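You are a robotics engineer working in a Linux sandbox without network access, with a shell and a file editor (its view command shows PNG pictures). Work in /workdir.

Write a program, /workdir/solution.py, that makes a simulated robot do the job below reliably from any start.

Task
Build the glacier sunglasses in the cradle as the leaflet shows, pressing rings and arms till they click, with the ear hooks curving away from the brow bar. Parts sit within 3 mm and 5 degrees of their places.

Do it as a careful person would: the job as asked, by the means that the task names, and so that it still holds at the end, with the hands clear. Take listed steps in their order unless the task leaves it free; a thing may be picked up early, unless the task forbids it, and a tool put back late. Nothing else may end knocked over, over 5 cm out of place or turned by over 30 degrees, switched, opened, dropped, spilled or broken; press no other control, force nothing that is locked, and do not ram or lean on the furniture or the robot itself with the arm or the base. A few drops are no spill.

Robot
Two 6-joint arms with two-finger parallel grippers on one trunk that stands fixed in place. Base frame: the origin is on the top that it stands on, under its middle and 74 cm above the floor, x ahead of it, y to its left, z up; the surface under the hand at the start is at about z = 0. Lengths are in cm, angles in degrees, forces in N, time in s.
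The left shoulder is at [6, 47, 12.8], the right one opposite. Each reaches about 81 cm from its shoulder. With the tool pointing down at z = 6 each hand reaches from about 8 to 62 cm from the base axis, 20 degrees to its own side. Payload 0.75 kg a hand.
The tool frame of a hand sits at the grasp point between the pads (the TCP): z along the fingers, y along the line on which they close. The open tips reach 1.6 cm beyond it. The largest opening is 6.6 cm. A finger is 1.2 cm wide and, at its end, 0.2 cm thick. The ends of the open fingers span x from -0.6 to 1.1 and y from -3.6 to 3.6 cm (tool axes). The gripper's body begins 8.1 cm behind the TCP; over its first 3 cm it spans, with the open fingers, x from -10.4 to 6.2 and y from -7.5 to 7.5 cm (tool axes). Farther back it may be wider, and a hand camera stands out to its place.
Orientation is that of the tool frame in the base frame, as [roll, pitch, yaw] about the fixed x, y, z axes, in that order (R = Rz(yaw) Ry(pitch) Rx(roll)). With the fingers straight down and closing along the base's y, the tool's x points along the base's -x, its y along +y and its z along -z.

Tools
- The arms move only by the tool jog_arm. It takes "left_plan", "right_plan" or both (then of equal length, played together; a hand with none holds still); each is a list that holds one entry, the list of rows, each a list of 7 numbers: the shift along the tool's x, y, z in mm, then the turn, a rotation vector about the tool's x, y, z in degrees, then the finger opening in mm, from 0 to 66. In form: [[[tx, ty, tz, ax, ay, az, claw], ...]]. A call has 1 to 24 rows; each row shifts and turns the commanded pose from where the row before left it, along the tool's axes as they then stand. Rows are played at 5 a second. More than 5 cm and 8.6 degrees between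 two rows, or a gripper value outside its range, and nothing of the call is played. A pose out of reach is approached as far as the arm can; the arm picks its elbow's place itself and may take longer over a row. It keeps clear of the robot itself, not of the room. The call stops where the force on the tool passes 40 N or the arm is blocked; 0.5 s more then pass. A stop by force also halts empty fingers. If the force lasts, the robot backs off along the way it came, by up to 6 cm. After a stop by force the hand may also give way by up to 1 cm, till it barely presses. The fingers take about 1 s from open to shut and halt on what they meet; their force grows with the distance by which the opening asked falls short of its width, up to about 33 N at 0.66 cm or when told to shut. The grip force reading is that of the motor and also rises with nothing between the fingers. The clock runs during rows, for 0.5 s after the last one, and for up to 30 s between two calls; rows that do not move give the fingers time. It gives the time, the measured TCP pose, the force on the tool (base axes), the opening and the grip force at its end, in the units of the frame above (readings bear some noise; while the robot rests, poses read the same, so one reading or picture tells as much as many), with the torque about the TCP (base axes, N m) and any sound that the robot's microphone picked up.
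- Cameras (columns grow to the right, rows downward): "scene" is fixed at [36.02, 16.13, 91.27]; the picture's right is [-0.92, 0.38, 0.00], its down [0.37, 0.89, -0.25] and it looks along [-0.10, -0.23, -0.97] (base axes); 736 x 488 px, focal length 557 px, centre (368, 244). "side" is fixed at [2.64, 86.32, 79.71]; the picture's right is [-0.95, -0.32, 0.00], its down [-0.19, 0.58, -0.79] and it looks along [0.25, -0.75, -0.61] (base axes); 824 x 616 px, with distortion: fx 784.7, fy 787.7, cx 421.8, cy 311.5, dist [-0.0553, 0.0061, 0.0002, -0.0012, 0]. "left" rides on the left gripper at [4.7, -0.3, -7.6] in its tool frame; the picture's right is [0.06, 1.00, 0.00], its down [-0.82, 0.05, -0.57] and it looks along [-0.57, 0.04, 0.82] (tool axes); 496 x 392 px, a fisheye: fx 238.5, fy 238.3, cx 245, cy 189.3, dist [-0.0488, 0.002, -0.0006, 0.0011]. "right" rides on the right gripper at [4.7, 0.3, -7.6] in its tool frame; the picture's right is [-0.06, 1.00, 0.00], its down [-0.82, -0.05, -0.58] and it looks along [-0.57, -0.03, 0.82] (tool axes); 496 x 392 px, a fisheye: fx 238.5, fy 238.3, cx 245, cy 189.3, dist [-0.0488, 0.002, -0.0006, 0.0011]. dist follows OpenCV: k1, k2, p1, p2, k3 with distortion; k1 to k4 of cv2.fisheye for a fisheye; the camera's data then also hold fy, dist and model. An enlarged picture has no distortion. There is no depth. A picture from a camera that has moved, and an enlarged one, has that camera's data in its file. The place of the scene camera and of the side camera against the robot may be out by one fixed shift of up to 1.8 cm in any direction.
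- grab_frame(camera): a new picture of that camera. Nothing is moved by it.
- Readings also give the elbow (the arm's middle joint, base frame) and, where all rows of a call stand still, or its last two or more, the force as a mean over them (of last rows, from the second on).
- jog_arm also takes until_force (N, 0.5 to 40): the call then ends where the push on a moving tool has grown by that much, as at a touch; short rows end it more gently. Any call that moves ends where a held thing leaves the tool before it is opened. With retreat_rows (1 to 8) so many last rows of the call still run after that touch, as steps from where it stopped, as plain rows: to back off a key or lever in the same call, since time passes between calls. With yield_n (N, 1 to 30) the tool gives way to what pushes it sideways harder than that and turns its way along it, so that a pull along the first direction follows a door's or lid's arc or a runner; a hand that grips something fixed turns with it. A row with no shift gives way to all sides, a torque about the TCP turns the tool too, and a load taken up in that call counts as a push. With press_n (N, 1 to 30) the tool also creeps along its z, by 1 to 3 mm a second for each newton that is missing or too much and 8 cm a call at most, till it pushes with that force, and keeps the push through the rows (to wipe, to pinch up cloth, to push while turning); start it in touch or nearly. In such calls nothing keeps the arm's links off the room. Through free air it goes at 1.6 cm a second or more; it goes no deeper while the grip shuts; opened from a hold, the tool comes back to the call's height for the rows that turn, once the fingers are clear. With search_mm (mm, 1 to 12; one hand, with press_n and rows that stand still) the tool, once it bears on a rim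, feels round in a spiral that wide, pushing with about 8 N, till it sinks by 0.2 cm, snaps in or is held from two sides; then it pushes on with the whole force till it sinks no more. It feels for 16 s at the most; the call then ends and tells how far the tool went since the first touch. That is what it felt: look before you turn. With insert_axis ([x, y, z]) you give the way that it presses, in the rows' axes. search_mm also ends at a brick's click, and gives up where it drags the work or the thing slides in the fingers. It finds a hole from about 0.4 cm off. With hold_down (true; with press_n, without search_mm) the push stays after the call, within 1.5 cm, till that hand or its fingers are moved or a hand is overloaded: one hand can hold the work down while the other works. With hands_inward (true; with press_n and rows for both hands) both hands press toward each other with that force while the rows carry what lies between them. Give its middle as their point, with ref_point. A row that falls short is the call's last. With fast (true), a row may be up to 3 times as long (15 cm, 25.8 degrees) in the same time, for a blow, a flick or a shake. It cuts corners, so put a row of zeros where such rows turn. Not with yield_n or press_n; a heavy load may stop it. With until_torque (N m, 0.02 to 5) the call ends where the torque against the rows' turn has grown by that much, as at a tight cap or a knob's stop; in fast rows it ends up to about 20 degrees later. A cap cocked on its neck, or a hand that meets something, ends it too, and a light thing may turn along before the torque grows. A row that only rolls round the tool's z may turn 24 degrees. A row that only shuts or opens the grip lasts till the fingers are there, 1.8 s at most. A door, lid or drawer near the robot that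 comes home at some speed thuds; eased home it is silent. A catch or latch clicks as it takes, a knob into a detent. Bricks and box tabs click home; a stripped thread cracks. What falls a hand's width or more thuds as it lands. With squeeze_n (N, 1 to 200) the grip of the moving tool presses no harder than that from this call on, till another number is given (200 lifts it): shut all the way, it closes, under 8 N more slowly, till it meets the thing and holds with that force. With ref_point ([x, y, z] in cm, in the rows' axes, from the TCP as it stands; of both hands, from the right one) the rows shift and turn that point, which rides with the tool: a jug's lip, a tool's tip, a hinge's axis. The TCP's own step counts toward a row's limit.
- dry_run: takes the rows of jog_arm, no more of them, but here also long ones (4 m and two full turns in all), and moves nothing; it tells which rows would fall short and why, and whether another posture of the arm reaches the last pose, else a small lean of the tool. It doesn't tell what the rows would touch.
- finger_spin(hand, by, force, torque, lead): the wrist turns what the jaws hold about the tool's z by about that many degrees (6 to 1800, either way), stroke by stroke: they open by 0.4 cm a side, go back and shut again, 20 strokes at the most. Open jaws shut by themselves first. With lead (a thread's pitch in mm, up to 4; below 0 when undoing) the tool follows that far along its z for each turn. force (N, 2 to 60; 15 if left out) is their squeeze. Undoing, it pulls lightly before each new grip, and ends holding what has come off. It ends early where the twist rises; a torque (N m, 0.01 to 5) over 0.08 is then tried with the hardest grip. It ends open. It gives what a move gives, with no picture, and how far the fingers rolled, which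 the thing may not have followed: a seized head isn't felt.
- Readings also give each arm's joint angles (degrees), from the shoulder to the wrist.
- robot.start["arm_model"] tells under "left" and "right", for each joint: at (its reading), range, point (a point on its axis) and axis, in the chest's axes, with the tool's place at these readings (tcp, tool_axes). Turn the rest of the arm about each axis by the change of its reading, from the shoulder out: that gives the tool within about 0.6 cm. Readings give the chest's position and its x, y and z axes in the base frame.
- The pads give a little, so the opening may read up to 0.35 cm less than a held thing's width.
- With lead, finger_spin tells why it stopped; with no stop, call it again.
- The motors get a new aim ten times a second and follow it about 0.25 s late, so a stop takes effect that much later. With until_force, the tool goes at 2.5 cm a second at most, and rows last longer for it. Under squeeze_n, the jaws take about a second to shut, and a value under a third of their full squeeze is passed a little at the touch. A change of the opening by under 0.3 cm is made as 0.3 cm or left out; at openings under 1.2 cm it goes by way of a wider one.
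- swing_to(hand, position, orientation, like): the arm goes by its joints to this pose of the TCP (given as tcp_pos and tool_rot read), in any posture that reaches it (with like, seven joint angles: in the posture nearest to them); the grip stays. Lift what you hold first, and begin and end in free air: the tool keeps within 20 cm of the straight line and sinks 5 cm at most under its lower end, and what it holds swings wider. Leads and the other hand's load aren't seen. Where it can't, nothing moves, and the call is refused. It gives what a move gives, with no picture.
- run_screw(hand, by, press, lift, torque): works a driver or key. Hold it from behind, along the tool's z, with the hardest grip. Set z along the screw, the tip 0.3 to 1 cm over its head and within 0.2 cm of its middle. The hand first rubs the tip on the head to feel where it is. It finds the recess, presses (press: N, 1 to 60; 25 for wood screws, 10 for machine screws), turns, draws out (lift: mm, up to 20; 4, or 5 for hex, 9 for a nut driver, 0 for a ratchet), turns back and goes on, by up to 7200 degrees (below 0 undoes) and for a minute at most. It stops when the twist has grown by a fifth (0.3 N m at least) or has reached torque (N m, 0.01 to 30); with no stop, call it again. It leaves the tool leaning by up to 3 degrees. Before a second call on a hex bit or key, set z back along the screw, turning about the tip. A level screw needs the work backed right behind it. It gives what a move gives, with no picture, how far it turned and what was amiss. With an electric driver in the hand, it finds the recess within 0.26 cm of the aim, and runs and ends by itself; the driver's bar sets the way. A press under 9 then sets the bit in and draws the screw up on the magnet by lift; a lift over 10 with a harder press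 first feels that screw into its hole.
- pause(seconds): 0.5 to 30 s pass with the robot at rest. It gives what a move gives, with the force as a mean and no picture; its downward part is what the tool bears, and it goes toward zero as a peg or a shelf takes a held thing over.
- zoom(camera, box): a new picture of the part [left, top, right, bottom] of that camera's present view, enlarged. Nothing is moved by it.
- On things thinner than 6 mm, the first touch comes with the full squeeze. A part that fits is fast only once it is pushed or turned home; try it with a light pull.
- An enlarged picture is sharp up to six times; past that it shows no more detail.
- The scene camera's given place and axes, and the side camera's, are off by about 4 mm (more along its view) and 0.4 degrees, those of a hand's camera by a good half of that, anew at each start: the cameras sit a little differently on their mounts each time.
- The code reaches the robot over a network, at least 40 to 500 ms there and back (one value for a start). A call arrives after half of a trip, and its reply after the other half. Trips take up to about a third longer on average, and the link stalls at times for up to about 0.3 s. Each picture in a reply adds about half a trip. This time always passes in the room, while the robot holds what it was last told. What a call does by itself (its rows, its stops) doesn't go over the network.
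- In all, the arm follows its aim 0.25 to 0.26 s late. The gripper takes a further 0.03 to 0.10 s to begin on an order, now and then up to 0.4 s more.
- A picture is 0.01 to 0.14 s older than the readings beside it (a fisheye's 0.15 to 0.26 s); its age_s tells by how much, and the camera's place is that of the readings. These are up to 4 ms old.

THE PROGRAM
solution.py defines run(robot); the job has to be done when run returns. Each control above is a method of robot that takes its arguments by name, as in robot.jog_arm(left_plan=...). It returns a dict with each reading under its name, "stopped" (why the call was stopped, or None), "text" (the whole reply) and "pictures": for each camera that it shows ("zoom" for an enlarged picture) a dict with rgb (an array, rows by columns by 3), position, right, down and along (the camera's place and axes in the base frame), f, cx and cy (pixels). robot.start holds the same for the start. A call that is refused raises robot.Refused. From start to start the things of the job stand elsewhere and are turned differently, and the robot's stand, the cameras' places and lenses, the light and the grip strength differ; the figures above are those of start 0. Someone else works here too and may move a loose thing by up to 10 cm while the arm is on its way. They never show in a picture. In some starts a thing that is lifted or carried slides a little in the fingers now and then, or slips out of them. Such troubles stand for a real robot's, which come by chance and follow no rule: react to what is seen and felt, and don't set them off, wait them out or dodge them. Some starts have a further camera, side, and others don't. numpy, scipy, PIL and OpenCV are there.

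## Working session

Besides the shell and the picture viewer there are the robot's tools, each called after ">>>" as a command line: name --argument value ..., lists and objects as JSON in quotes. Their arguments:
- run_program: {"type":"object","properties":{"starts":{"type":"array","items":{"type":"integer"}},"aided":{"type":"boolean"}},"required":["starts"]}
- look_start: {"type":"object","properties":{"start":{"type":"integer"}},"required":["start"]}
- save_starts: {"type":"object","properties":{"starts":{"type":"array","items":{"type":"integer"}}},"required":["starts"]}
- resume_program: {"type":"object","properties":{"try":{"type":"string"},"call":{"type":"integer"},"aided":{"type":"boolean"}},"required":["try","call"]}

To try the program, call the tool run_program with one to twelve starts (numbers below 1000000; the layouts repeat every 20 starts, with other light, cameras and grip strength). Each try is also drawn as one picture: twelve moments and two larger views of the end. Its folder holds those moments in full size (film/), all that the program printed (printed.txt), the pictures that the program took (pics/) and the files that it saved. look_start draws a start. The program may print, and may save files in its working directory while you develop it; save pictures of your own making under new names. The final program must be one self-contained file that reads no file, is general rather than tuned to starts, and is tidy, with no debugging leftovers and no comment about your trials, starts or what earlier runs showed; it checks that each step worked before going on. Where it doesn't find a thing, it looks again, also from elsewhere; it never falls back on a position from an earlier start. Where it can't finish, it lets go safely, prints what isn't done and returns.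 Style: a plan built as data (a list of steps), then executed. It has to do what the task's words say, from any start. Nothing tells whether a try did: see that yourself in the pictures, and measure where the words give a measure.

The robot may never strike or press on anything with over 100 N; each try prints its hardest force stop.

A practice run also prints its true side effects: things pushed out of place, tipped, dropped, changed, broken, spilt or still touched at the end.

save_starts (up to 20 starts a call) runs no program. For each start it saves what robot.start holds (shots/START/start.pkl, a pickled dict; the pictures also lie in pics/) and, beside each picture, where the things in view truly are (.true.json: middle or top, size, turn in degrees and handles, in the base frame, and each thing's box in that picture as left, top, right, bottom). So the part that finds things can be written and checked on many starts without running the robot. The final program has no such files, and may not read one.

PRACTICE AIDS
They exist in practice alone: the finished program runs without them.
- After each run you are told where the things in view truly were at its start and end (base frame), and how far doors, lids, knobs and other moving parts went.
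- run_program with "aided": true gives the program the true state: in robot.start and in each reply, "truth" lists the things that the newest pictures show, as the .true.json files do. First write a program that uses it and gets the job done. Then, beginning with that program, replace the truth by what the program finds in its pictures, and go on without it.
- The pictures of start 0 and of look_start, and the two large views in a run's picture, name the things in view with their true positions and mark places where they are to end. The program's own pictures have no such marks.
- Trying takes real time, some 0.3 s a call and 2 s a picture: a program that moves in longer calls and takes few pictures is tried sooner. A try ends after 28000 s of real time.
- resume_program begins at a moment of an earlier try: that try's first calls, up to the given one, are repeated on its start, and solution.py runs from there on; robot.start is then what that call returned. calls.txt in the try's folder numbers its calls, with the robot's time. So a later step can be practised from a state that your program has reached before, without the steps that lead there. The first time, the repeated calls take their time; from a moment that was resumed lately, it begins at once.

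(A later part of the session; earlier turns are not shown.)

>>> run_program --starts '[2040,3162,4283,5304,6425,7546,8668,9790,10813,11937,12058,13179]' --aided false

```text
start 2040: the program ran to its end; ended at 3546 s after 1595 calls; force stops 0; side effects: none; picture: runs/026_start2040/film.png
truly, at the start (base frame, cm): glacier frame middle [41.5, 16.2, 2.1], turned -90.0 degrees; dark lens middle [31.0, 21.2, 1.9], turned -90.0 degrees; side shield middle [40.8, -8.0, 2.1], turned -126.0 degrees; ear hook middle [41.1, -20.3, 3.7], turned -90.0 degrees; dark lens middle [31.0, 12.2, 1.9], turned -90.0 degrees; side shield middle [38.8, -12.8, 2.1], turned 121.0 degrees; ear hook middle [41.1, -24.8, 3.7], turned -90.0 degrees; lens ring middle [31.0, -13.8, 1.9], turned -90.0 degrees; temple arm middle [42.7, 2.8, 6.4], turned -90.0 degrees; lens ring middle [31.0, -22.8, 1.9], turned -90.0 degrees; temple arm middle [42.7, -3.2, 6.4], turned -90.0 degrees; frame cradle middle [33.0, -0.3, 1.9], turned -90.0 degrees; small parts board middle [35.5, -0.3, 1.7], turned -90.0 degrees; glacier sunglasses leaflet middle [59.2, 1.2, 13.3], turned -93.0 degrees
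truly, at the end (base frame, cm): glacier frame middle [32.6, -0.6, 3.2], turned -90.0 degrees; dark lens middle [32.6, -4.2, 2.9], turned -86.0 degrees; side shield middle [33.4, -7.6, 5.3], turned -90.0 degrees; ear hook middle [32.4, -7.7, 14.8], turned -90.0 degrees; dark lens middle [32.6, 3.0, 2.9], turned -91.0 degrees; side shield middle [33.5, 6.5, 5.3], turned 91.0 degrees; ear hook middle [32.4, 6.4, 14.8], turned -89.0 degrees; lens ring middle [32.6, 3.0, 3.3], turned -90.0 degrees; temple arm middle [33.4, 6.5, 8.8], turned -89.0 degrees; lens ring middle [32.6, -4.2, 3.3], turned -91.0 degrees; temple arm middle [33.4, -7.6, 8.8], turned -91.0 degrees; frame cradle middle [32.7, -0.5, 1.9], turned -91.0 degrees; orange cloth middle [35.6, -57.7, 2.0], its own corners [[30.0, -52.7, 0.1], [26.5, -59.2, 0.8], [45.3, -60.9, 0.1], [40.4, -48.5, 0.1]], 23% lying open; purple t-shirt middle [38.3, 58.3, 4.8], its own corners (two of the hem, then the upper outer ends) [[37.4, 67.7, 0.8], [40.1, 57.3, 0.6], [25.3, 66.4, 1.6], [44.2, 65.2, 0.5]], the middle of its top edge [35.0, 47.3, 0.9], 12% lying open; small parts board middle [35.1, -0.5, 1.7], turned -91.0 degrees; laundry tray middle [36.0, 57.5, 2.5], turned 180.0 degrees
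left lens: the lens is not in its place
right ring: the frame is not where it was
right ring: a frame is not to be found
right ring: the ring does not go straight down
The sunglasses are built.

start 3162: the program ran to its end; ended at 4024 s after 2110 calls; force stops 0; side effects: none; picture: runs/026_start3162/film.png
truly, at the start (base frame, cm): glacier frame middle [38.9, 17.2, 2.1], turned -29.0 degrees; dark lens middle [31.0, 21.2, 2.0], turned -90.0 degrees; side shield middle [39.9, -10.0, 2.1], turned 12.0 degrees; ear hook middle [41.1, -20.3, 3.7], turned -90.0 degrees; dark lens middle [31.0, 12.2, 1.9], turned -90.0 degrees; side shield middle [41.5, -15.3, 2.1], turned -90.0 degrees; ear hook middle [41.1, -24.8, 3.7], turned -90.0 degrees; lens ring middle [31.0, -13.8, 1.9], turned -90.0 degrees; temple arm middle [42.7, 2.8, 6.4], turned -90.0 degrees; lens ring middle [31.0, -22.8, 1.9], turned -90.0 degrees; temple arm middle [42.7, -3.2, 6.4], turned -90.0 degrees; frame cradle middle [33.0, -0.3, 1.9], turned -90.0 degrees; small parts board middle [35.5, -0.3, 1.7], turned -90.0 degrees; glacier sunglasses leaflet middle [59.0, -2.2, 13.3], turned -90.0 degrees
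truly, at the end (base frame, cm): glacier frame middle [32.2, -0.9, 3.2], turned -94.0 degrees; dark lens middle [32.4, 2.6, 2.9], turned -138.0 degrees; side shield middle [32.6, -8.0, 5.3], turned 87.0 degrees; ear hook middle [31.6, -8.0, 14.8], turned -94.0 degrees; dark lens middle [31.9, -4.5, 2.9], turned -86.0 degrees; side shield middle [33.5, 6.0, 5.3], turned -93.0 degrees; ear hook middle [32.5, 6.1, 14.8], turned -92.0 degrees; lens ring middle [32.4, 2.7, 3.3], turned -100.0 degrees; temple arm middle [33.4, 6.0, 8.8], turned -93.0 degrees; lens ring middle [32.0, -4.5, 3.3], turned -94.0 degrees; temple arm middle [32.6, -8.0, 8.8], turned -95.0 degrees; frame cradle middle [32.2, -0.9, 1.9], turned -92.0 degrees; orange cloth middle [35.6, -57.7, 2.0], its own corners [[30.0, -52.7, 0.1], [26.5, -59.2, 0.8], [45.3, -60.9, 0.1], [40.4, -48.5, 0.1]], 23% lying open; purple t-shirt middle [38.3, 58.3, 4.8], its own corners (two of the hem, then the upper outer ends) [[37.4, 67.7, 0.8], [40.1, 57.3, 0.6], [25.3, 66.4, 1.6], [44.2, 65.2, 0.5]], the middle of its top edge [35.0, 47.3, 0.9], 12% lying open; small parts board middle [35.0, -0.5, 1.7], turned -91.0 degrees; laundry tray middle [36.0, 57.5, 2.5], turned 180.0 degrees
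left lens: the frame slipped out of the right hand
left lens: the lens slipped out of the left hand
left lens: the lens slipped out of the left hand
left lens: the fingers did not close on the lens as they should
right lens: the lens slipped out of the left hand
right lens: the lens is not in its place
The sunglasses are built.

start 4283: the program ran to its end; ended at 2121 s after 1144 calls; force stops 0; side effects: none; picture: runs/026_start4283/film.png
truly, at the start (base frame, cm): glacier frame middle [38.8, 26.2, 2.0], turned 91.0 degrees; dark lens middle [31.0, 26.2, 1.9], turned -90.0 degrees; side shield middle [47.6, 11.3, 0.5], turned -39.0 degrees; ear hook middle [41.1, -15.3, 3.7], turned -90.0 degrees; dark lens middle [31.0, 17.2, 1.9], turned -90.0 degrees; side shield middle [44.7, -2.8, 2.1], turned -26.0 degrees; ear hook middle [41.1, -19.8, 3.7], turned -90.0 degrees; lens ring middle [31.0, -8.8, 1.9], turned -90.0 degrees; temple arm middle [42.7, 7.8, 6.4], turned -90.0 degrees; lens ring middle [31.0, -17.8, 1.9], turned -90.0 degrees; temple arm middle [42.7, 1.8, 6.4], turned -90.0 degrees; frame cradle middle [33.0, 4.7, 1.9], turned -90.0 degrees; small parts board middle [35.5, 4.7, 1.7], turned -90.0 degrees; glacier sunglasses leaflet middle [59.4, 7.7, 13.3], turned -91.0 degrees; purple t-shirt middle [38.2, 63.3, 4.8], its own corners (two of the hem, then the upper outer ends) [[37.4, 72.7, 0.8], [40.1, 62.3, 0.6], [25.3, 71.4, 1.6], [44.2, 70.3, 0.5]], the middle of its top edge [35.0, 52.3, 0.9], 12% lying open; laundry tray middle [36.0, 62.5, 2.5], turned -180.0 degrees
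truly, at the end (base frame, cm): glacier frame middle [32.8, 4.7, 3.2], turned -88.0 degrees; dark lens middle [32.9, 1.1, 2.9], turned -95.0 degrees; side shield middle [33.8, -2.3, 5.3], turned 91.0 degrees; ear hook middle [32.8, -2.4, 14.8], turned -88.0 degrees; dark lens middle [32.7, 8.3, 2.9], turned -88.0 degrees; side shield middle [33.4, 11.8, 5.3], turned -87.0 degrees; ear hook middle [32.4, 11.7, 14.8], turned -88.0 degrees; lens ring middle [32.7, 8.3, 3.3], turned -87.0 degrees; temple arm middle [33.4, 11.8, 8.8], turned -87.0 degrees; lens ring middle [32.9, 1.1, 3.3], turned -90.0 degrees; temple arm middle [33.8, -2.3, 8.8], turned -88.0 degrees; frame cradle middle [32.8, 4.7, 1.9], turned -90.0 degrees; orange cloth middle [35.7, -52.7, 2.0], its own corners [[30.0, -47.7, 0.1], [26.6, -54.2, 0.8], [45.3, -55.8, 0.1], [40.5, -43.5, 0.1]], 23% lying open; purple t-shirt middle [38.2, 63.3, 4.8], its own corners (two of the hem, then the upper outer ends) [[37.4, 72.7, 0.8], [40.1, 62.3, 0.6], [25.3, 71.4, 1.6], [44.2, 70.3, 0.5]], the middle of its top edge [35.0, 52.3, 0.9], 12% lying open; laundry tray middle [36.0, 62.5, 2.5], turned -180.0 degrees; small parts board middle [35.3, 4.7, 1.7], turned -90.0 degrees
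left shield: the fingers did not close on the shield as they should
The sunglasses are built.

start 5304: the program ran to its end; ended at 2289 s after 1258 calls; force stops 0; side effects: none; picture: runs/026_start5304/film.png
truly, at the start (base frame, cm): glacier frame middle [41.3, 23.1, 2.1], turned -105.0 degrees; dark lens middle [31.0, 26.2, 1.9], turned -90.0 degrees; side shield middle [46.6, -3.7, 1.5], turned -11.0 degrees; ear hook middle [41.1, -15.3, 3.7], turned -90.0 degrees; dark lens middle [31.0, 17.2, 1.9], turned -90.0 degrees; side shield middle [40.3, -9.0, 2.1], turned 71.0 degrees; ear hook middle [41.1, -19.8, 3.7], turned -90.0 degrees; lens ring middle [31.0, -8.8, 1.9], turned -90.0 degrees; temple arm middle [42.7, 7.8, 6.4], turned -90.0 degrees; lens ring middle [31.0, -17.8, 1.9], turned -90.0 degrees; temple arm middle [42.7, 1.8, 6.4], turned -90.0 degrees; frame cradle middle [33.0, 4.7, 1.9], turned -90.0 degrees; small parts board middle [35.5, 4.7, 1.7], turned -90.0 degrees; glacier sunglasses leaflet middle [59.8, 1.8, 13.3], turned -87.0 degrees
truly, at the end (base frame, cm): glacier frame middle [32.8, 4.6, 3.2], turned -89.0 degrees; dark lens middle [32.9, 1.0, 2.9], turned -97.0 degrees; side shield middle [33.5, 11.6, 5.3], turned -88.0 degrees; ear hook middle [32.7, -2.5, 14.8], turned -89.0 degrees; dark lens middle [32.7, 8.1, 2.9], turned -83.0 degrees; side shield middle [33.7, -2.5, 5.3], turned 91.0 degrees; ear hook middle [32.5, 11.6, 14.8], turned -89.0 degrees; lens ring middle [32.8, 8.2, 3.3], turned -85.0 degrees; temple arm middle [33.5, 11.6, 8.8], turned -88.0 degrees; lens ring middle [32.9, 1.0, 3.3], turned -90.0 degrees; temple arm middle [33.7, -2.5, 8.8], turned -89.0 degrees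; frame cradle middle [32.8, 4.6, 1.9], turned -90.0 degrees; purple t-shirt middle [38.2, 63.3, 4.8], its own corners (two of the hem, then the upper outer ends) [[37.4, 72.7, 0.8], [40.1, 62.3, 0.6], [25.3, 71.4, 1.6], [44.2, 70.3, 0.5]], the middle of its top edge [35.0, 52.3, 0.9], 12% lying open; orange cloth middle [35.7, -52.7, 2.0], its own corners [[30.0, -47.7, 0.1], [26.6, -54.2, 0.8], [45.3, -55.8, 0.1], [40.5, -43.5, 0.1]], 23% lying open; laundry tray middle [36.0, 62.5, 2.5], turned -180.0 degrees; small parts board middle [35.2, 4.7, 1.7], turned -90.0 degrees
right lens: the lens is not in its place
left ring: the ring does not go straight down
The sunglasses are built.

start 6425: the program ran to its end; ended at 2500 s after 1322 calls; force stops 0; side effects: none; picture: runs/026_start6425/film.png
truly, at the start (base frame, cm): glacier frame middle [41.5, 16.2, 2.1], turned -90.0 degrees; dark lens middle [31.0, 21.2, 1.9], turned -90.0 degrees; side shield middle [43.8, -14.3, 2.1], turned -174.0 degrees; ear hook middle [41.1, -20.3, 3.7], turned -90.0 degrees; dark lens middle [31.0, 12.2, 1.9], turned -90.0 degrees; side shield middle [45.4, -6.7, 2.1], turned -126.0 degrees; ear hook middle [41.1, -24.8, 3.7], turned -90.0 degrees; lens ring middle [31.0, -13.8, 1.9], turned -90.0 degrees; temple arm middle [42.7, 2.8, 6.4], turned -90.0 degrees; lens ring middle [31.0, -22.8, 1.9], turned -90.0 degrees; temple arm middle [42.7, -3.2, 6.4], turned -90.0 degrees; frame cradle middle [33.0, -0.3, 1.9], turned -90.0 degrees; small parts board middle [35.5, -0.3, 1.7], turned -90.0 degrees; glacier sunglasses leaflet middle [59.1, -0.8, 13.3], turned -91.0 degrees
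truly, at the end (base frame, cm): glacier frame middle [32.7, -0.2, 3.2], turned -90.0 degrees; dark lens middle [32.7, -3.8, 2.9], turned -92.0 degrees; side shield middle [33.4, -7.2, 5.3], turned -91.0 degrees; ear hook middle [32.5, -7.2, 14.9], turned -91.0 degrees; dark lens middle [32.7, 3.4, 2.9], turned -92.0 degrees; side shield middle [33.5, 6.9, 5.3], turned -89.0 degrees; ear hook middle [32.5, 6.8, 14.8], turned -90.0 degrees; lens ring middle [32.7, 3.4, 3.3], turned -92.0 degrees; temple arm middle [33.5, 6.9, 8.8], turned -90.0 degrees; lens ring middle [32.6, -3.8, 3.3], turned -91.0 degrees; temple arm middle [33.4, -7.2, 8.8], turned -91.0 degrees; frame cradle middle [32.7, -0.2, 1.9], turned -91.0 degrees; orange cloth middle [35.7, -57.7, 2.0], its own corners [[30.0, -52.7, 0.1], [26.6, -59.2, 0.8], [45.3, -60.8, 0.1], [40.5, -48.5, 0.1]], 23% lying open; purple t-shirt middle [38.2, 58.3, 4.8], its own corners (two of the hem, then the upper outer ends) [[37.4, 67.7, 0.8], [40.1, 57.3, 0.6], [25.3, 66.4, 1.6], [44.2, 65.3, 0.5]], the middle of its top edge [35.0, 47.3, 0.9], 12% lying open; laundry tray middle [36.0, 57.5, 2.5], turned -180.0 degrees; small parts board middle [35.1, -0.4, 1.7], turned -91.0 degrees
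right lens: the lens is not in its place
left ring: the ring does not go straight down
left hook: the hook is not in its place
The sunglasses are built.

start 7546: the program ran to its end; ended at 1838 s after 1103 calls; force stops 0; side effects: none; picture: runs/026_start7546/film.png
truly, at the start (base frame, cm): glacier frame middle [40.5, 16.5, 1.9], turned 68.0 degrees; dark lens middle [31.0, 16.2, 1.9], turned -90.0 degrees; side shield middle [40.7, -13.8, 2.1], turned 150.0 degrees; ear hook middle [41.1, -25.3, 3.7], turned -90.0 degrees; dark lens middle [31.0, 7.2, 1.9], turned -90.0 degrees; side shield middle [45.4, -20.7, 2.1], turned 41.0 degrees; ear hook middle [41.1, -29.8, 3.7], turned -90.0 degrees; lens ring middle [31.0, -18.8, 1.9], turned -90.0 degrees; temple arm middle [42.7, -2.2, 6.4], turned -90.0 degrees; lens ring middle [31.0, -27.8, 1.9], turned -90.0 degrees; temple arm middle [42.7, -8.2, 6.4], turned -90.0 degrees; frame cradle middle [33.0, -5.3, 1.9], turned -90.0 degrees; small parts board middle [35.5, -5.3, 1.7], turned -90.0 degrees; glacier sunglasses leaflet middle [59.3, -4.9, 13.3], turned -91.0 degrees
truly, at the end (base frame, cm): glacier frame middle [32.6, -5.3, 3.2], turned -92.0 degrees; dark lens middle [32.4, -8.9, 2.9], turned -98.0 degrees; side shield middle [33.1, -12.4, 5.3], turned 89.0 degrees; ear hook middle [32.7, 1.7, 14.8], turned -92.0 degrees; dark lens middle [32.7, -1.7, 2.9], turned -94.0 degrees; side shield middle [33.6, 1.7, 5.3], turned 89.0 degrees; ear hook middle [32.2, -12.3, 14.8], turned -92.0 degrees; lens ring middle [32.5, -8.9, 3.3], turned -93.0 degrees; temple arm middle [33.1, -12.4, 8.8], turned -93.0 degrees; lens ring middle [32.7, -1.7, 3.3], turned -91.0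 degrees; temple arm middle [33.7, 1.7, 8.8], turned -92.0 degrees; frame cradle middle [32.7, -5.5, 1.9], turned -91.0 degrees; orange cloth middle [35.7, -62.7, 2.0], its own corners [[30.0, -57.7, 0.1], [26.6, -64.2, 0.8], [45.3, -65.8, 0.1], [40.5, -53.5, 0.1]], 23% lying open; purple t-shirt middle [38.2, 53.3, 4.8], its own corners (two of the hem, then the upper outer ends) [[37.4, 62.7, 0.8], [40.1, 52.3, 0.6], [25.3, 61.4, 1.6], [44.2, 60.3, 0.5]], the middle of its top edge [35.0, 42.3, 0.9], 12% lying open; small parts board middle [35.1, -5.6, 1.7], turned -91.0 degrees; laundry tray middle [36.0, 52.5, 2.5], turned -180.0 degrees
The sunglasses are built.

start 8668: the program ran to its end; ended at 2040 s after 1005 calls; force stops 0; side effects: none; picture: runs/026_start8668/film.png
truly, at the start (base frame, cm): glacier frame middle [40.5, 20.7, 2.0], turned -105.0 degrees; dark lens middle [31.0, 21.2, 1.9], turned -90.0 degrees; side shield middle [45.4, -3.2, 2.1], turned 172.0 degrees; ear hook middle [41.1, -20.3, 3.7], turned -90.0 degrees; dark lens middle [31.0, 12.2, 1.9], turned -90.0 degrees; side shield middle [42.2, -12.6, 2.1], turned -109.0 degrees; ear hook middle [41.1, -24.8, 3.7], turned -90.0 degrees; lens ring middle [31.0, -13.8, 1.9], turned -90.0 degrees; temple arm middle [42.7, 2.8, 6.4], turned -90.0 degrees; lens ring middle [31.0, -22.8, 1.9], turned -90.0 degrees; temple arm middle [42.7, -3.2, 6.4], turned -90.0 degrees; frame cradle middle [33.0, -0.3, 1.9], turned -90.0 degrees; small parts board middle [35.5, -0.3, 1.7], turned -90.0 degrees; glacier sunglasses leaflet middle [58.9, 4.4, 13.3], turned -90.0 degrees
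truly, at the end (base frame, cm): glacier frame middle [33.2, -0.6, 3.5], turned -96.0 degrees; dark lens middle [32.9, -4.2, 3.1], turned -99.0 degrees; side shield middle [45.2, -3.4, 2.1], turned 172.0 degrees; ear hook middle [40.8, -20.5, 3.7], turned -90.0 degrees; dark lens middle [33.6, 3.0, 3.4], turned -93.0 degrees; side shield middle [42.0, -12.8, 2.1], turned -109.0 degrees; ear hook middle [40.8, -25.0, 3.7], turned -90.0 degrees; lens ring middle [33.6, 3.0, 3.7], turned -98.0 degrees; temple arm middle [42.5, 2.5, 6.4], turned -90.0 degrees; lens ring middle [32.8, -4.2, 3.4], turned -97.0 degrees; temple arm middle [42.5, -3.5, 6.4], turned -90.0 degrees; orange cloth middle [35.7, -57.7, 2.0], its own corners [[30.0, -52.7, 0.1], [26.6, -59.2, 0.8], [45.3, -60.8, 0.1], [40.5, -48.5, 0.1]], 23% lying open; frame cradle middle [32.9, -0.4, 1.9], turned -90.0 degrees; purple t-shirt middle [38.2, 58.3, 4.8], its own corners (two of the hem, then the upper outer ends) [[37.4, 67.7, 0.8], [40.1, 57.3, 0.6], [25.3, 66.4, 1.6], [44.2, 65.3, 0.5]], the middle of its top edge [35.0, 47.3, 0.9], 12% lying open; small parts board middle [35.3, -0.5, 1.7], turned -90.0 degrees; laundry tray middle [36.0, 57.5, 2.5], turned -180.0 degrees
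right ring: a frame is not to be found
right ring: a frame is not to be found
right ring: a frame is not to be found
right ring: a frame is not to be found
right ring: a frame is not to be found
right ring: a frame is not to be found
right ring: a frame is not to be found
right ring: a frame is not to be found
right ring: a frame is not to be found
right ring: a frame is not to be found
Not done: frame, left lens, right lens, left ring, right ring, left arm, right arm, left shield, right shield, left hook, right hook.

start 9790: the program ran to its end; ended at 2321 s after 1223 calls; force stops 0; side effects: none; picture: runs/026_start9790/film.png
truly, at the start (base frame, cm): glacier frame middle [41.5, 16.2, 2.1], turned -90.0 degrees; dark lens middle [31.0, 21.2, 1.9], turned -90.0 degrees; side shield middle [39.4, -11.1, 2.1], turned 178.0 degrees; ear hook middle [41.1, -20.3, 3.7], turned -90.0 degrees; dark lens middle [31.0, 12.2, 1.9], turned -90.0 degrees; side shield middle [44.8, -16.8, 2.1], turned -12.0 degrees; ear hook middle [41.1, -24.8, 3.7], turned -90.0 degrees; lens ring middle [31.0, -13.8, 1.9], turned -90.0 degrees; temple arm middle [42.7, 2.8, 6.4], turned -90.0 degrees; lens ring middle [31.0, -22.8, 1.9], turned -90.0 degrees; temple arm middle [42.7, -3.2, 6.4], turned -90.0 degrees; frame cradle middle [33.0, -0.3, 1.9], turned -90.0 degrees; small parts board middle [35.5, -0.3, 1.7], turned -90.0 degrees; glacier sunglasses leaflet middle [59.0, 4.5, 13.3], turned -89.0 degrees; orange cloth middle [35.7, -57.7, 2.0], its own corners [[30.0, -52.7, 0.1], [26.6, -59.2, 0.8], [45.3, -60.8, 0.1], [40.5, -48.5, 0.1]], 23% lying open
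truly, at the end (base frame, cm): glacier frame middle [32.7, -0.3, 3.2], turned -89.0 degrees; dark lens middle [32.8, -3.9, 2.9], turned -85.0 degrees; side shield middle [33.6, -7.3, 5.3], turned 89.0 degrees; ear hook middle [32.6, -7.4, 14.8], turned -89.0 degrees; dark lens middle [32.7, 3.3, 2.9], turned -83.0 degrees; side shield middle [33.4, 6.7, 5.3], turned -89.0 degrees; ear hook middle [32.4, 6.8, 14.8], turned -89.0 degrees; lens ring middle [32.6, 3.3, 3.3], turned -88.0 degrees; temple arm middle [33.4, 6.7, 8.8], turned -89.0 degrees; lens ring middle [32.7, -3.9, 3.3], turned -90.0 degrees; temple arm middle [33.6, -7.4, 8.8], turned -89.0 degrees; frame cradle middle [32.7, -0.2, 1.9], turned -90.0 degrees; orange cloth middle [35.7, -57.7, 2.0], its own corners [[30.0, -52.7, 0.1], [26.6, -59.2, 0.8], [45.3, -60.8, 0.1], [40.5, -48.5, 0.1]], 23% lying open; purple t-shirt middle [38.2, 58.3, 4.8], its own corners (two of the hem, then the upper outer ends) [[37.4, 67.7, 0.8], [40.1, 57.3, 0.6], [25.3, 66.4, 1.6], [44.2, 65.3, 0.5]], the middle of its top edge [35.0, 47.3, 0.9], 12% lying open; small parts board middle [35.1, -0.3, 1.7], turned -90.0 degrees; laundry tray middle [36.0, 57.5, 2.5], turned -180.0 degrees
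right lens: the lens does not go straight down
The sunglasses are built.

start 10813: the program ran to its end; ended at 2588 s after 1446 calls; force stops 0; side effects: none; picture: runs/026_start10813/film.png
truly, at the start (base frame, cm): glacier frame middle [39.6, 19.1, 2.0], turned -162.0 degrees; dark lens middle [31.0, 21.2, 1.9], turned -90.0 degrees; side shield middle [42.9, -8.6, 2.1], turned -99.0 degrees; ear hook middle [41.1, -20.3, 3.7], turned -90.0 degrees; dark lens middle [31.0, 12.2, 1.9], turned -90.0 degrees; side shield middle [47.5, -15.6, 0.5], turned -97.0 degrees; ear hook middle [41.1, -24.8, 3.7], turned -90.0 degrees; lens ring middle [31.0, -13.8, 1.9], turned -90.0 degrees; temple arm middle [42.7, 2.8, 6.4], turned -90.0 degrees; lens ring middle [31.0, -22.8, 1.9], turned -90.0 degrees; temple arm middle [42.7, -3.2, 6.4], turned -90.0 degrees; frame cradle middle [33.0, -0.3, 1.9], turned -90.0 degrees; small parts board middle [35.5, -0.3, 1.7], turned -90.0 degrees; glacier sunglasses leaflet middle [59.5, 1.1, 13.3], turned -88.0 degrees
truly, at the end (base frame, cm): glacier frame middle [32.5, -0.5, 3.2], turned -92.0 degrees; dark lens middle [32.4, -4.1, 2.9], turned -92.0 degrees; side shield middle [33.5, 6.4, 5.3], turned -92.0 degrees; ear hook middle [32.0, -7.6, 14.8], turned -91.0 degrees; dark lens middle [32.6, 3.1, 2.9], turned -90.0 degrees; side shield middle [33.1, -7.6, 5.3], turned -93.0 degrees; ear hook middle [32.6, 6.5, 14.8], turned -93.0 degrees; lens ring middle [32.6, 3.1, 3.3], turned -89.0 degrees; temple arm middle [33.5, 6.5, 8.8], turned -92.0 degrees; lens ring middle [32.3, -4.1, 3.3], turned -91.0 degrees; temple arm middle [33.0, -7.6, 8.8], turned -92.0 degrees; orange cloth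 middle [35.7, -57.7, 2.0], its own corners [[30.0, -52.7, 0.1], [26.6, -59.2, 0.8], [45.3, -60.8, 0.1], [40.5, -48.5, 0.1]], 23% lying open; frame cradle middle [32.5, -0.5, 1.9], turned -91.0 degrees; purple t-shirt middle [38.2, 58.3, 4.8], its own corners (two of the hem, then the upper outer ends) [[37.4, 67.7, 0.8], [40.1, 57.3, 0.6], [25.3, 66.4, 1.6], [44.2, 65.3, 0.5]], the middle of its top edge [35.0, 47.3, 0.9], 12% lying open; small parts board middle [34.9, -0.6, 1.7], turned -90.0 degrees; laundry tray middle [36.0, 57.5, 2.5], turned -180.0 degrees
frame: the frame slipped out of the left hand
right lens: the lens is not in its place
The sunglasses are built.

start 11937: the program ran to its end; ended at 1896 s after 1149 calls; force stops 0; side effects: none; picture: runs/026_start11937/film.png
truly, at the start (base frame, cm): glacier frame middle [39.2, 24.4, 2.1], turned -166.0 degrees; dark lens middle [31.0, 26.2, 1.9], turned -90.0 degrees; side shield middle [43.2, 5.1, 2.1], turned -99.0 degrees; ear hook middle [41.1, -15.3, 3.7], turned -90.0 degrees; dark lens middle [31.0, 17.2, 1.9], turned -90.0 degrees; side shield middle [41.5, -10.3, 2.1], turned -90.0 degrees; ear hook middle [41.1, -19.8, 3.7], turned -90.0 degrees; lens ring middle [31.0, -8.8, 1.9], turned -90.0 degrees; temple arm middle [42.7, 7.8, 6.4], turned -90.0 degrees; lens ring middle [31.0, -17.8, 1.9], turned -90.0 degrees; temple arm middle [42.7, 1.8, 6.4], turned -90.0 degrees; frame cradle middle [33.0, 4.7, 1.9], turned -90.0 degrees; small parts board middle [35.5, 4.7, 1.7], turned -90.0 degrees; glacier sunglasses leaflet middle [58.5, 4.7, 13.3], turned -90.0 degrees; purple t-shirt middle [38.2, 63.3, 4.8], its own corners (two of the hem, then the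 upper outer ends) [[37.4, 72.7, 0.8], [40.1, 62.3, 0.6], [25.3, 71.4, 1.6], [44.2, 70.3, 0.5]], the middle of its top edge [35.0, 52.3, 0.9], 12% lying open
truly, at the end (base frame, cm): glacier frame middle [32.6, 4.6, 3.2], turned -89.0 degrees; dark lens middle [32.5, 8.2, 2.9], turned -88.0 degrees; side shield middle [33.3, 11.6, 5.3], turned -90.0 degrees; ear hook middle [32.6, -2.5, 14.8], turned -89.0 degrees; dark lens middle [32.6, 1.0, 2.9], turned -89.0 degrees; side shield middle [33.6, -2.5, 5.3], turned -89.0 degrees; ear hook middle [32.3, 11.6, 14.8], turned -88.0 degrees; lens ring middle [32.6, 8.2, 3.3], turned -105.0 degrees; temple arm middle [33.3, 11.6, 8.8], turned -88.0 degrees; lens ring middle [32.7, 1.0, 3.3], turned -90.0 degrees; temple arm middle [33.5, -2.5, 8.8], turned -89.0 degrees; frame cradle middle [32.6, 4.6, 1.9], turned -90.0 degrees; orange cloth middle [35.7, -52.7, 2.0], its own corners [[30.0, -47.7, 0.1], [26.6, -54.2, 0.8], [45.3, -55.8, 0.1], [40.5, -43.5, 0.1]], 23% lying open; purple t-shirt middle [38.2, 63.3, 4.8], its own corners (two of the hem, then the upper outer ends) [[37.4, 72.7, 0.8], [40.1, 62.3, 0.6], [25.3, 71.4, 1.6], [44.2, 70.3, 0.5]], the middle of its top edge [35.0, 52.3, 0.9], 12% lying open; small parts board middle [35.1, 4.6, 1.7], turned -90.0 degrees; laundry tray middle [36.0, 62.5, 2.5], turned -180.0 degrees
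left ring: the fingers did not close on the ring as they should
left shield: the shield is not in its place
The sunglasses are built.

start 12058: the program ran to its end; ended at 2659 s after 1290 calls; force stops 0; side effects: none; picture: runs/026_start12058/film.png
truly, at the start (base frame, cm): glacier frame middle [41.5, 11.2, 2.1], turned -90.0 degrees; dark lens middle [31.0, 16.2, 1.9], turned -90.0 degrees; side shield middle [47.4, -13.3, 0.6], turned 117.0 degrees; ear hook middle [41.1, -25.3, 3.7], turned -90.0 degrees; dark lens middle [31.0, 7.2, 1.9], turned -90.0 degrees; side shield middle [40.4, -13.0, 2.1], turned -177.0 degrees; ear hook middle [41.1, -29.8, 3.7], turned -90.0 degrees; lens ring middle [31.0, -18.8, 1.9], turned -90.0 degrees; temple arm middle [42.7, -2.2, 6.4], turned -90.0 degrees; lens ring middle [31.0, -27.8, 1.9], turned -90.0 degrees; temple arm middle [42.7, -8.2, 6.4], turned -90.0 degrees; frame cradle middle [33.0, -5.3, 1.9], turned -90.0 degrees; small parts board middle [35.5, -5.3, 1.7], turned -90.0 degrees; glacier sunglasses leaflet middle [59.2, -1.2, 13.3], turned -92.0 degrees
truly, at the end (base frame, cm): glacier frame middle [32.6, -5.6, 3.2], turned -89.0 degrees; dark lens middle [32.7, -9.2, 2.9], turned -91.0 degrees; side shield middle [33.5, -12.7, 5.3], turned 90.0 degrees; ear hook middle [32.3, 1.4, 14.9], turned -89.0 degrees; dark lens middle [32.5, -2.1, 2.9], turned -89.0 degrees; side shield middle [33.3, 1.4, 5.3], turned 91.0 degrees; ear hook middle [32.5, -12.6, 14.9], turned -89.0 degrees; lens ring middle [32.6, -9.2, 3.3], turned -89.0 degrees; temple arm middle [33.5, -12.7, 8.8], turned -89.0 degrees; lens ring middle [32.5, -2.0, 3.3], turned -82.0 degrees; temple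 arm middle [33.3, 1.4, 8.8], turned -90.0 degrees; orange cloth middle [35.6, -62.7, 2.0], its own corners [[30.0, -57.7, 0.1], [26.5, -64.2, 0.8], [45.3, -65.9, 0.1], [40.4, -53.5, 0.1]], 23% lying open; frame cradle middle [32.5, -5.7, 1.9], turned -91.0 degrees; purple t-shirt middle [38.3, 53.3, 4.8], its own corners (two of the hem, then the upper outer ends) [[37.4, 62.7, 0.8], [40.1, 52.3, 0.6], [25.3, 61.4, 1.6], [44.2, 60.2, 0.5]], the middle of its top edge [35.0, 42.3, 0.9], 12% lying open; small parts board middle [35.0, -5.8, 1.7], turned -91.0 degrees; laundry tray middle [36.0, 52.5, 2.5], turned 180.0 degrees
frame: the frame slipped out of the left hand
right lens: the lens does not go straight down
The sunglasses are built.

start 13179: the program ran to its end; ended at 2364 s after 1197 calls; force stops 0; side effects: none; picture: runs/026_start13179/film.png
truly, at the start (base frame, cm): glacier frame middle [38.9, 21.4, 1.9], turned 109.0 degrees; dark lens middle [31.0, 21.2, 1.9], turned -90.0 degrees; side shield middle [47.5, -0.9, 0.5], turned 2.0 degrees; ear hook middle [41.1, -20.3, 3.7], turned -90.0 degrees; dark lens middle [31.0, 12.2, 1.9], turned -90.0 degrees; side shield middle [44.9, 8.7, 2.1], turned 78.0 degrees; ear hook middle [41.1, -24.8, 3.7], turned -90.0 degrees; lens ring middle [31.0, -13.8, 1.9], turned -90.0 degrees; temple arm middle [42.7, 2.8, 6.4], turned -90.0 degrees; lens ring middle [31.0, -22.8, 1.9], turned -90.0 degrees; temple arm middle [42.7, -3.2, 6.4], turned -90.0 degrees; frame cradle middle [33.0, -0.3, 1.9], turned -90.0 degrees; small parts board middle [35.5, -0.3, 1.7], turned -90.0 degrees; glacier sunglasses leaflet middle [59.0, -4.7, 13.3], turned -89.0 degrees
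truly, at the end (base frame, cm): glacier frame middle [32.8, -0.4, 3.2], turned -90.0 degrees; dark lens middle [32.9, 3.2, 2.9], turned -92.0 degrees; side shield middle [33.6, -7.5, 5.3], turned -90.0 degrees; ear hook middle [32.7, -7.4, 14.9], turned -90.0 degrees; dark lens middle [32.7, -4.0, 2.9], turned -80.0 degrees; side shield middle [33.6, 6.7, 5.3], turned 91.0 degrees; ear hook middle [32.6, 6.6, 14.8], turned -90.0 degrees; lens ring middle [32.8, 3.2, 3.3], turned -99.0 degrees; temple arm middle [33.6, 6.6, 8.8], turned -90.0 degrees; lens ring middle [32.8, -4.0, 3.3], turned -90.0 degrees; temple arm middle [33.6, -7.5, 8.8], turned -90.0 degrees; frame cradle middle [32.8, -0.4, 1.9], turned -90.0 degrees; orange cloth middle [35.7, -57.7, 2.0], its own corners [[30.0, -52.7, 0.1], [26.6, -59.2, 0.8], [45.3, -60.8, 0.1], [40.5, -48.5, 0.1]], 23% lying open; purple t-shirt middle [38.2, 58.3, 4.8], its own corners (two of the hem, then the upper outer ends) [[37.4, 67.7, 0.8], [40.1, 57.3, 0.6], [25.3, 66.4, 1.6], [44.2, 65.3, 0.5]], the middle of its top edge [35.0, 47.3, 0.9], 12% lying open; small parts board middle [35.2, -0.5, 1.7], turned -90.0 degrees; laundry tray middle [36.0, 57.5, 2.5], turned -180.0 degrees
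left lens: the lens does not go straight down
The sunglasses are built.
```

View /workdir/runs/026_start8668/film.png

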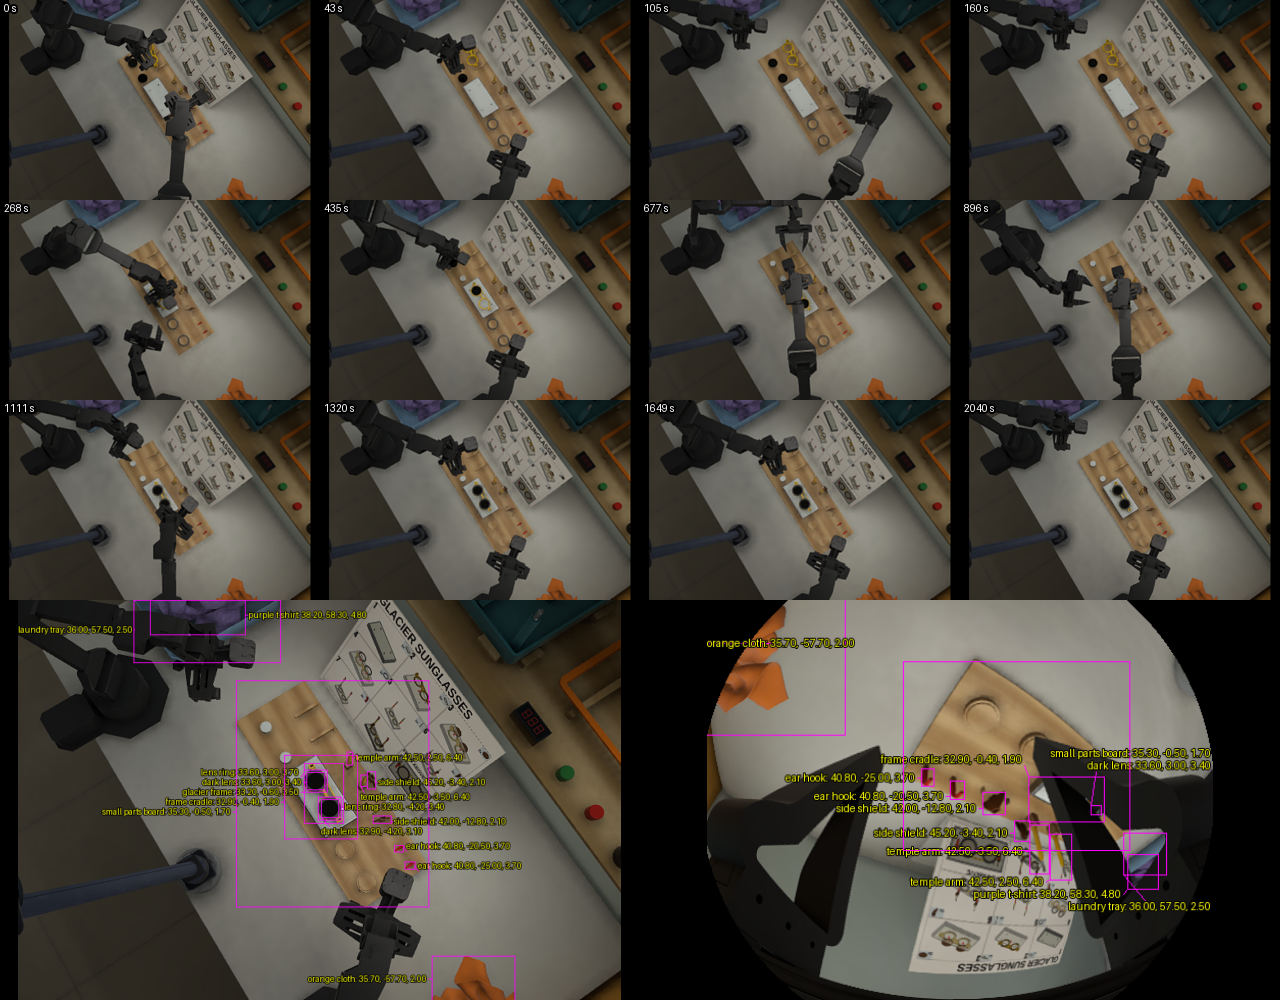

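```bash
cd /workdir; ls runs/026_start8668; ls runs/026_start8668/pics | wc -l; ls runs/026_start8668/pics | sed -n '1,12p'; sed -n '1,3p;500,505p' runs/026_start8668/calls.txt | cut -c1-400; grep -n -i "snap\|click" runs/026_start8668/calls.txt | cut -c1-200; cat replay.py; cat mont.py
```

```text
calls.txt
film
film.png
pics
printed.txt
solution.py
638
000_left.json
000_left.png
000_right.json
000_right.png
000_scene.json
000_scene.png
000_side.json
000_side.png
001_scene.json
001_scene.png
003_left.json
003_left.png
1 0.1 s grab_frame
2 1.2 s pause
3 1.3 s grab_frame
500 839.9 s grab_frame
501 840.0 s grab_frame
502 840.1 s zoom
503 840.2 s zoom
504 847.6 s jog_arm
505 851.8 s jog_arm
"""replay.py RUN N END : run the present code on recorded replies from state_N"""
import sys,os,glob,pickle
os.chdir('/workdir')
src=''.join(open(f).read()+'\n' for f in sorted(glob.glob('/workdir/src/[a-z]_*.py')))+open('tail_dev.py').read()+open('tail_log.py').read()
import dev
run_,N,END=sys.argv[1],int(sys.argv[2]),int(sys.argv[3])
R,F=dev.pictures(run_)
class Fake:
    Refused=ValueError
    def __init__(s): s.n=N; s.start=dict(R[0],t=5) if N else R[0]
    def __getattr__(s,name):
        def call(**kw):
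            while True:
                s.n+=1
                if s.n>END: raise SystemExit
                if R[s.n][0]==name: break
                if R[s.n][0]!='jog_arm':
                    if name=='jog_arm': s.n-=1; return s.last
                    print('diverged',s.n,name,R[s.n][0]); raise SystemExit
            r=R[s.n][2]
            if name in('zoom','grab_frame'):
                k=list(r['pictures'])[0]; r=dict(r,pictures={k:dict(r['pictures'][k],rgb=dev.cv2.imread('/workdir/'+F[s.n])[:,:,::-1])})
            else: s.last=r
            return r
        return call
exec(src)
RESUME=f'{run_}/state_{N}.pkl'
os.makedirs('/tmp/replay',exist_ok=True); os.chdir('/tmp/replay')
if len(sys.argv)>4: exec(open('/workdir/'+sys.argv[4]).read())
run(Fake())
import sys,cv2,numpy as np
def mont(files,out,cols=3,w=660,label=True):
    ims=[]
    for f in files:
        im=cv2.imread(f) if isinstance(f,str) else f
        h=int(w*im.shape[0]/im.shape[1]); im=cv2.resize(im,(w,h),interpolation=cv2.INTER_AREA if w<im.shape[1] else cv2.INTER_CUBIC)
        if label and isinstance(f,str): cv2.putText(im,f.split('/')[-1],(5,16),0,0.5,(0,255,255),1)
        ims.append(im)
    H=max(i.shape[0] for i in ims)
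    ims=[np.vstack([i,np.zeros((H-i.shape[0],w,3),np.uint8)]) for i in ims]
    while len(ims)%cols: ims.append(np.zeros_like(ims[0]))
    cv2.imwrite(out,np.vstack([np.hstack(ims[i:i+cols]) for i in range(0,len(ims),cols)]))
if __name__=='__main__':
    mont(sys.argv[4:],sys.argv[1],int(sys.argv[2]),int(sys.argv[3]))
```

```bash
cd /workdir && sed -n '490,640p' runs/026_start8668/calls.txt | awk '{printf "%s:%s:%s ", $1,$2,substr($4,1,4)}'; echo; ls runs/026_start8668/pics/*.png | sed 's/.*\///' | tr '\n' ' ' | cut -c1-5200; cat runs/026_start8668/pics/003_left.json
```

```text
490:821.0:jog_ 491:825.4:jog_ 492:826.5:paus 493:826.5:grab 494:826.6:grab 495:826.7:zoom 496:826.8:zoom 497:834.6:jog_ 498:838.8:jog_ 499:839.9:paus 500:839.9:grab 501:840.0:grab 502:840.1:zoom 503:840.2:zoom 504:847.6:jog_ 505:851.8:jog_ 506:856.2:jog_ 507:860.4:jog_ 508:864.5:jog_ 509:865.6:paus 510:865.7:grab 511:865.8:grab 512:865.9:zoom 513:866.0:zoom 514:871.0:jog_ 515:872.0:jog_ 516:872.9:jog_ 517:874.1:jog_ 518:875.7:jog_ 519:876.9:jog_ 520:878.0:jog_ 521:879.0:jog_ 522:881.0:jog_ 523:882.6:jog_ 524:884.0:jog_ 525:885.1:paus 526:885.1:grab 527:885.2:grab 528:885.3:zoom 529:885.4:zoom 530:896.1:jog_ 531:897.3:jog_ 532:901.5:jog_ 533:905.5:jog_ 534:909.4:jog_ 535:910.5:paus 536:910.6:grab 537:910.7:zoom 538:915.1:jog_ 539:916.5:jog_ 540:917.9:jog_ 541:919.2:jog_ 542:920.6:jog_ 543:922.0:jog_ 544:923.8:jog_ 545:925.4:jog_ 546:926.9:jog_ 547:928.7:jog_ 548:930.1:jog_ 549:931.1:paus 550:931.2:grab 551:931.3:zoom 552:935.9:jog_ 553:937.7:jog_ 554:940.3:jog_ 555:941.2:jog_ 556:942.3:paus 557:942.4:grab 558:943.7:paus 559:943.8:grab 560:943.9:zoom 561:948.6:jog_ 562:949.5:jog_ 563:950.6:paus 564:950.6:grab 565:952.4:paus 566:952.5:grab 567:952.6:zoom 568:987.0:jog_ 569:988.0:jog_ 570:990.4:jog_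 571:991.3:jog_ 572:992.4:paus 573:992.5:grab 574:992.5:grab 575:1001.0:jog_ 576:1001.9:jog_ 577:1004.5:jog_ 578:1005.5:jog_ 579:1006.5:paus 580:1006.6:grab 581:1006.7:grab 582:1017.1:jog_ 583:1018.1:jog_ 584:1020.5:jog_ 585:1021.5:jog_ 586:1022.5:paus 587:1022.6:grab 588:1022.7:grab 589:1031.3:jog_ 590:1032.3:jog_ 591:1034.9:jog_ 592:1035.9:jog_ 593:1036.9:paus 594:1037.0:grab 595:1037.1:grab 596:1046.3:paus 597:1047.9:jog_ 598:1048.9:jog_ 599:1052.2:jog_ 600:1053.1:jog_ 601:1054.2:paus 602:1054.2:grab 603:1055.5:paus 604:1055.5:grab 605:1055.6:zoom 606:1059.1:jog_ 607:1060.1:jog_ 608:1061.2:paus 609:1061.2:grab 610:1062.4:paus 611:1062.5:grab 612:1062.6:zoom 613:1097.0:jog_ 614:1098.0:jog_ 615:1100.5:jog_ 616:1101.4:jog_ 617:1102.5:paus 618:1102.5:grab 619:1102.6:grab 620:1111.3:jog_ 621:1112.3:jog_ 622:1114.9:jog_ 623:1115.8:jog_ 624:1116.9:paus 625:1117.0:grab 626:1117.0:grab 627:1127.7:jog_ 628:1128.7:jog_ 629:1131.1:jog_ 630:1132.1:jog_ 631:1133.1:paus 632:1133.2:grab 633:1133.3:grab 634:1142.9:jog_ 635:1143.9:jog_ 636:1146.5:jog_ 637:1147.5:jog_ 638:1148.6:paus 639:1148.6:grab 640:1148.7:grab 
000_left.png 000_right.png 000_scene.png 000_side.png 001_scene.png 003_left.png 004_right.png 006_left.png 008_right.png 014_zoom.png 018_zoom.png 021_left.png 027_zoom.png 031_zoom.png 034_right.png 042_left.png 043_right.png 051_left.png 053_left.png 054_zoom.png 059_left.png 061_left.png 062_zoom.png 070_left.png 071_right.png 079_right.png 081_right.png 082_zoom.png 088_right.png 091_right.png 092_zoom.png 1003_left.png 1004_right.png 100_left.png 1010_left.png 1011_right.png 1017_left.png 1018_right.png 101_right.png 1025_left.png 1027_left.png 1028_zoom.png 1032_left.png 1034_left.png 1035_zoom.png 1042_left.png 1043_right.png 1049_left.png 1050_right.png 1056_left.png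 1057_right.png 1063_left.png 1064_right.png 108_right.png 111_right.png 112_zoom.png 119_right.png 121_right.png 122_zoom.png 129_left.png 130_zoom.png 135_left.png 136_zoom.png 148_left.png 149_zoom.png 155_left.png 156_zoom.png 163_left.png 164_right.png 165_zoom.png 166_zoom.png 178_left.png 179_right.png 180_zoom.png 181_zoom.png 187_left.png 188_right.png 189_zoom.png 190_zoom.png 193_left.png 194_right.png 195_zoom.png 196_zoom.png 215_left.png 216_right.png 217_zoom.png 218_zoom.png 225_left.png 226_zoom.png 231_left.png 232_zoom.png 246_left.png 247_zoom.png 251_left.png 252_zoom.png 259_left.png 260_right.png 261_zoom.png 262_zoom.png 267_left.png 268_right.png 269_zoom.png 270_zoom.png 274_left.png 275_right.png 276_zoom.png 277_zoom.png 290_left.png 291_right.png 292_zoom.png 293_zoom.png 300_left.png 301_zoom.png 306_left.png 307_zoom.png 318_left.png 319_zoom.png 323_left.png 324_zoom.png 332_left.png 333_right.png 334_zoom.png 335_zoom.png 341_left.png 342_right.png 343_zoom.png 344_zoom.png 353_left.png 354_right.png 355_zoom.png 356_zoom.png 370_left.png 371_right.png 372_zoom.png 373_zoom.png 380_right.png 381_zoom.png 386_right.png 387_zoom.png 401_right.png 402_zoom.png 406_right.png 407_zoom.png 413_left.png 414_right.png 415_zoom.png 416_zoom.png 420_left.png 421_right.png 422_zoom.png 423_zoom.png 436_left.png 437_right.png 438_zoom.png 439_zoom.png 446_right.png 447_zoom.png 472_right.png 473_zoom.png 480_right.png 481_zoom.png 487_right.png 488_zoom.png 497_right.png 498_zoom.png 502_right.png 503_zoom.png 509_left.png 510_right.png 511_zoom.png 512_zoom.png 520_left.png 521_right.png 522_zoom.png 523_zoom.png 533_left.png 534_right.png 535_zoom.png 536_zoom.png 541_left.png 542_right.png 543_zoom.png 544_zoom.png 548_left.png 549_right.png 550_zoom.png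 551_zoom.png 559_left.png 560_right.png 561_zoom.png 562_zoom.png 575_left.png 576_right.png 577_zoom.png 578_zoom.png 586_right.png 587_zoom.png 600_right.png 601_zoom.png 607_left.png 610_left.png 611_zoom.png 615_left.png 617_left.png 618_zoom.png 624_left.png 625_right.png 632_left.png 633_right.png 639_left.png 640_right.png 646_left.png 647_right.png 655_left.png 657_left.png 658_zoom.png 662_left.png 664_left.png 665_zoom.png 671_left.png 672_right.png 679_left.png 680_right.png 686_left.png 687_right.png 693_left.png 694_right.png 701_left.png 703_left.png 704_zoom.png 709_left.png 711_left.png 712_zoom.png 718_left.png 719_right.png 725_left.png 726_right.png 733_left.png 734_right.png 740_left.png 741_right.png 748_left.png 750_left.png 751_zoom.png 755_left.png 757_left.png 758_zoom.png 765_left.png 766_right.png 772_left.png 773_right.png 779_left.png 780_right.png 786_left.png 787_right.png 794_left.png 796_left.png 797_zoom.png 802_left.png 804_left.png 805_zoom.png 811_left.png 812_right.png 818_left.png 819_right.png 826_left.png 827_right.png 833_left.png 834_right.png 841_left.png 843_left.png 844_zoom.png 848_left.png 850_left.png 851_zoom.png 858_left.png 859_right.png 865_left.png 866_right.png 872_left.png 873_right.png 879_left.png 880_right.png 887_left.png 889_left.png 890_zoom.png 894_left.png 896_left.png 897_zoom.png 904_left.png 905_right.png 911_left.png 912_right.png 918_left.png 919_right.png 925_left.png 926_right.png 933_left.png 935_left.png 936_zoom.png 940_left.png 942_left.png 943_zoom.png 950_left.png 951_right.png 957_left.png 958_right.png 964_left.png 965_right.png 971_left.png 972_right.png 979_left.png 981_left.png 982_zoom.png 986_left.png 988_left.png 989_zoom.png 996_left.png 997_right.png 
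{"position": [27.76, 13.37, 29.63], "right": [-0.0563, 0.9983, 0.0131], "down": [0.8227, 0.039, 0.5673], "along": [0.5657, 0.0427, -0.8235], "f": 238.5, "cx": 245.0, "cy": 189.3, "fy": 238.3, "dist": [-0.0488, 0.002, -0.0006, 0.0011], "model": "fisheye", "age_s": 0.196}
```

```bash
cd /workdir/runs/026_start8668/pics && python ../../../mont.py /workdir/pics/m1.png 3 430 550_zoom.png 551_zoom.png 561_zoom.png 562_zoom.png 577_zoom.png 578_zoom.png 587_zoom.png 601_zoom.png 611_zoom.png 618_zoom.png 658_zoom.png 665_zoom.png
```

```text
(no output)
```

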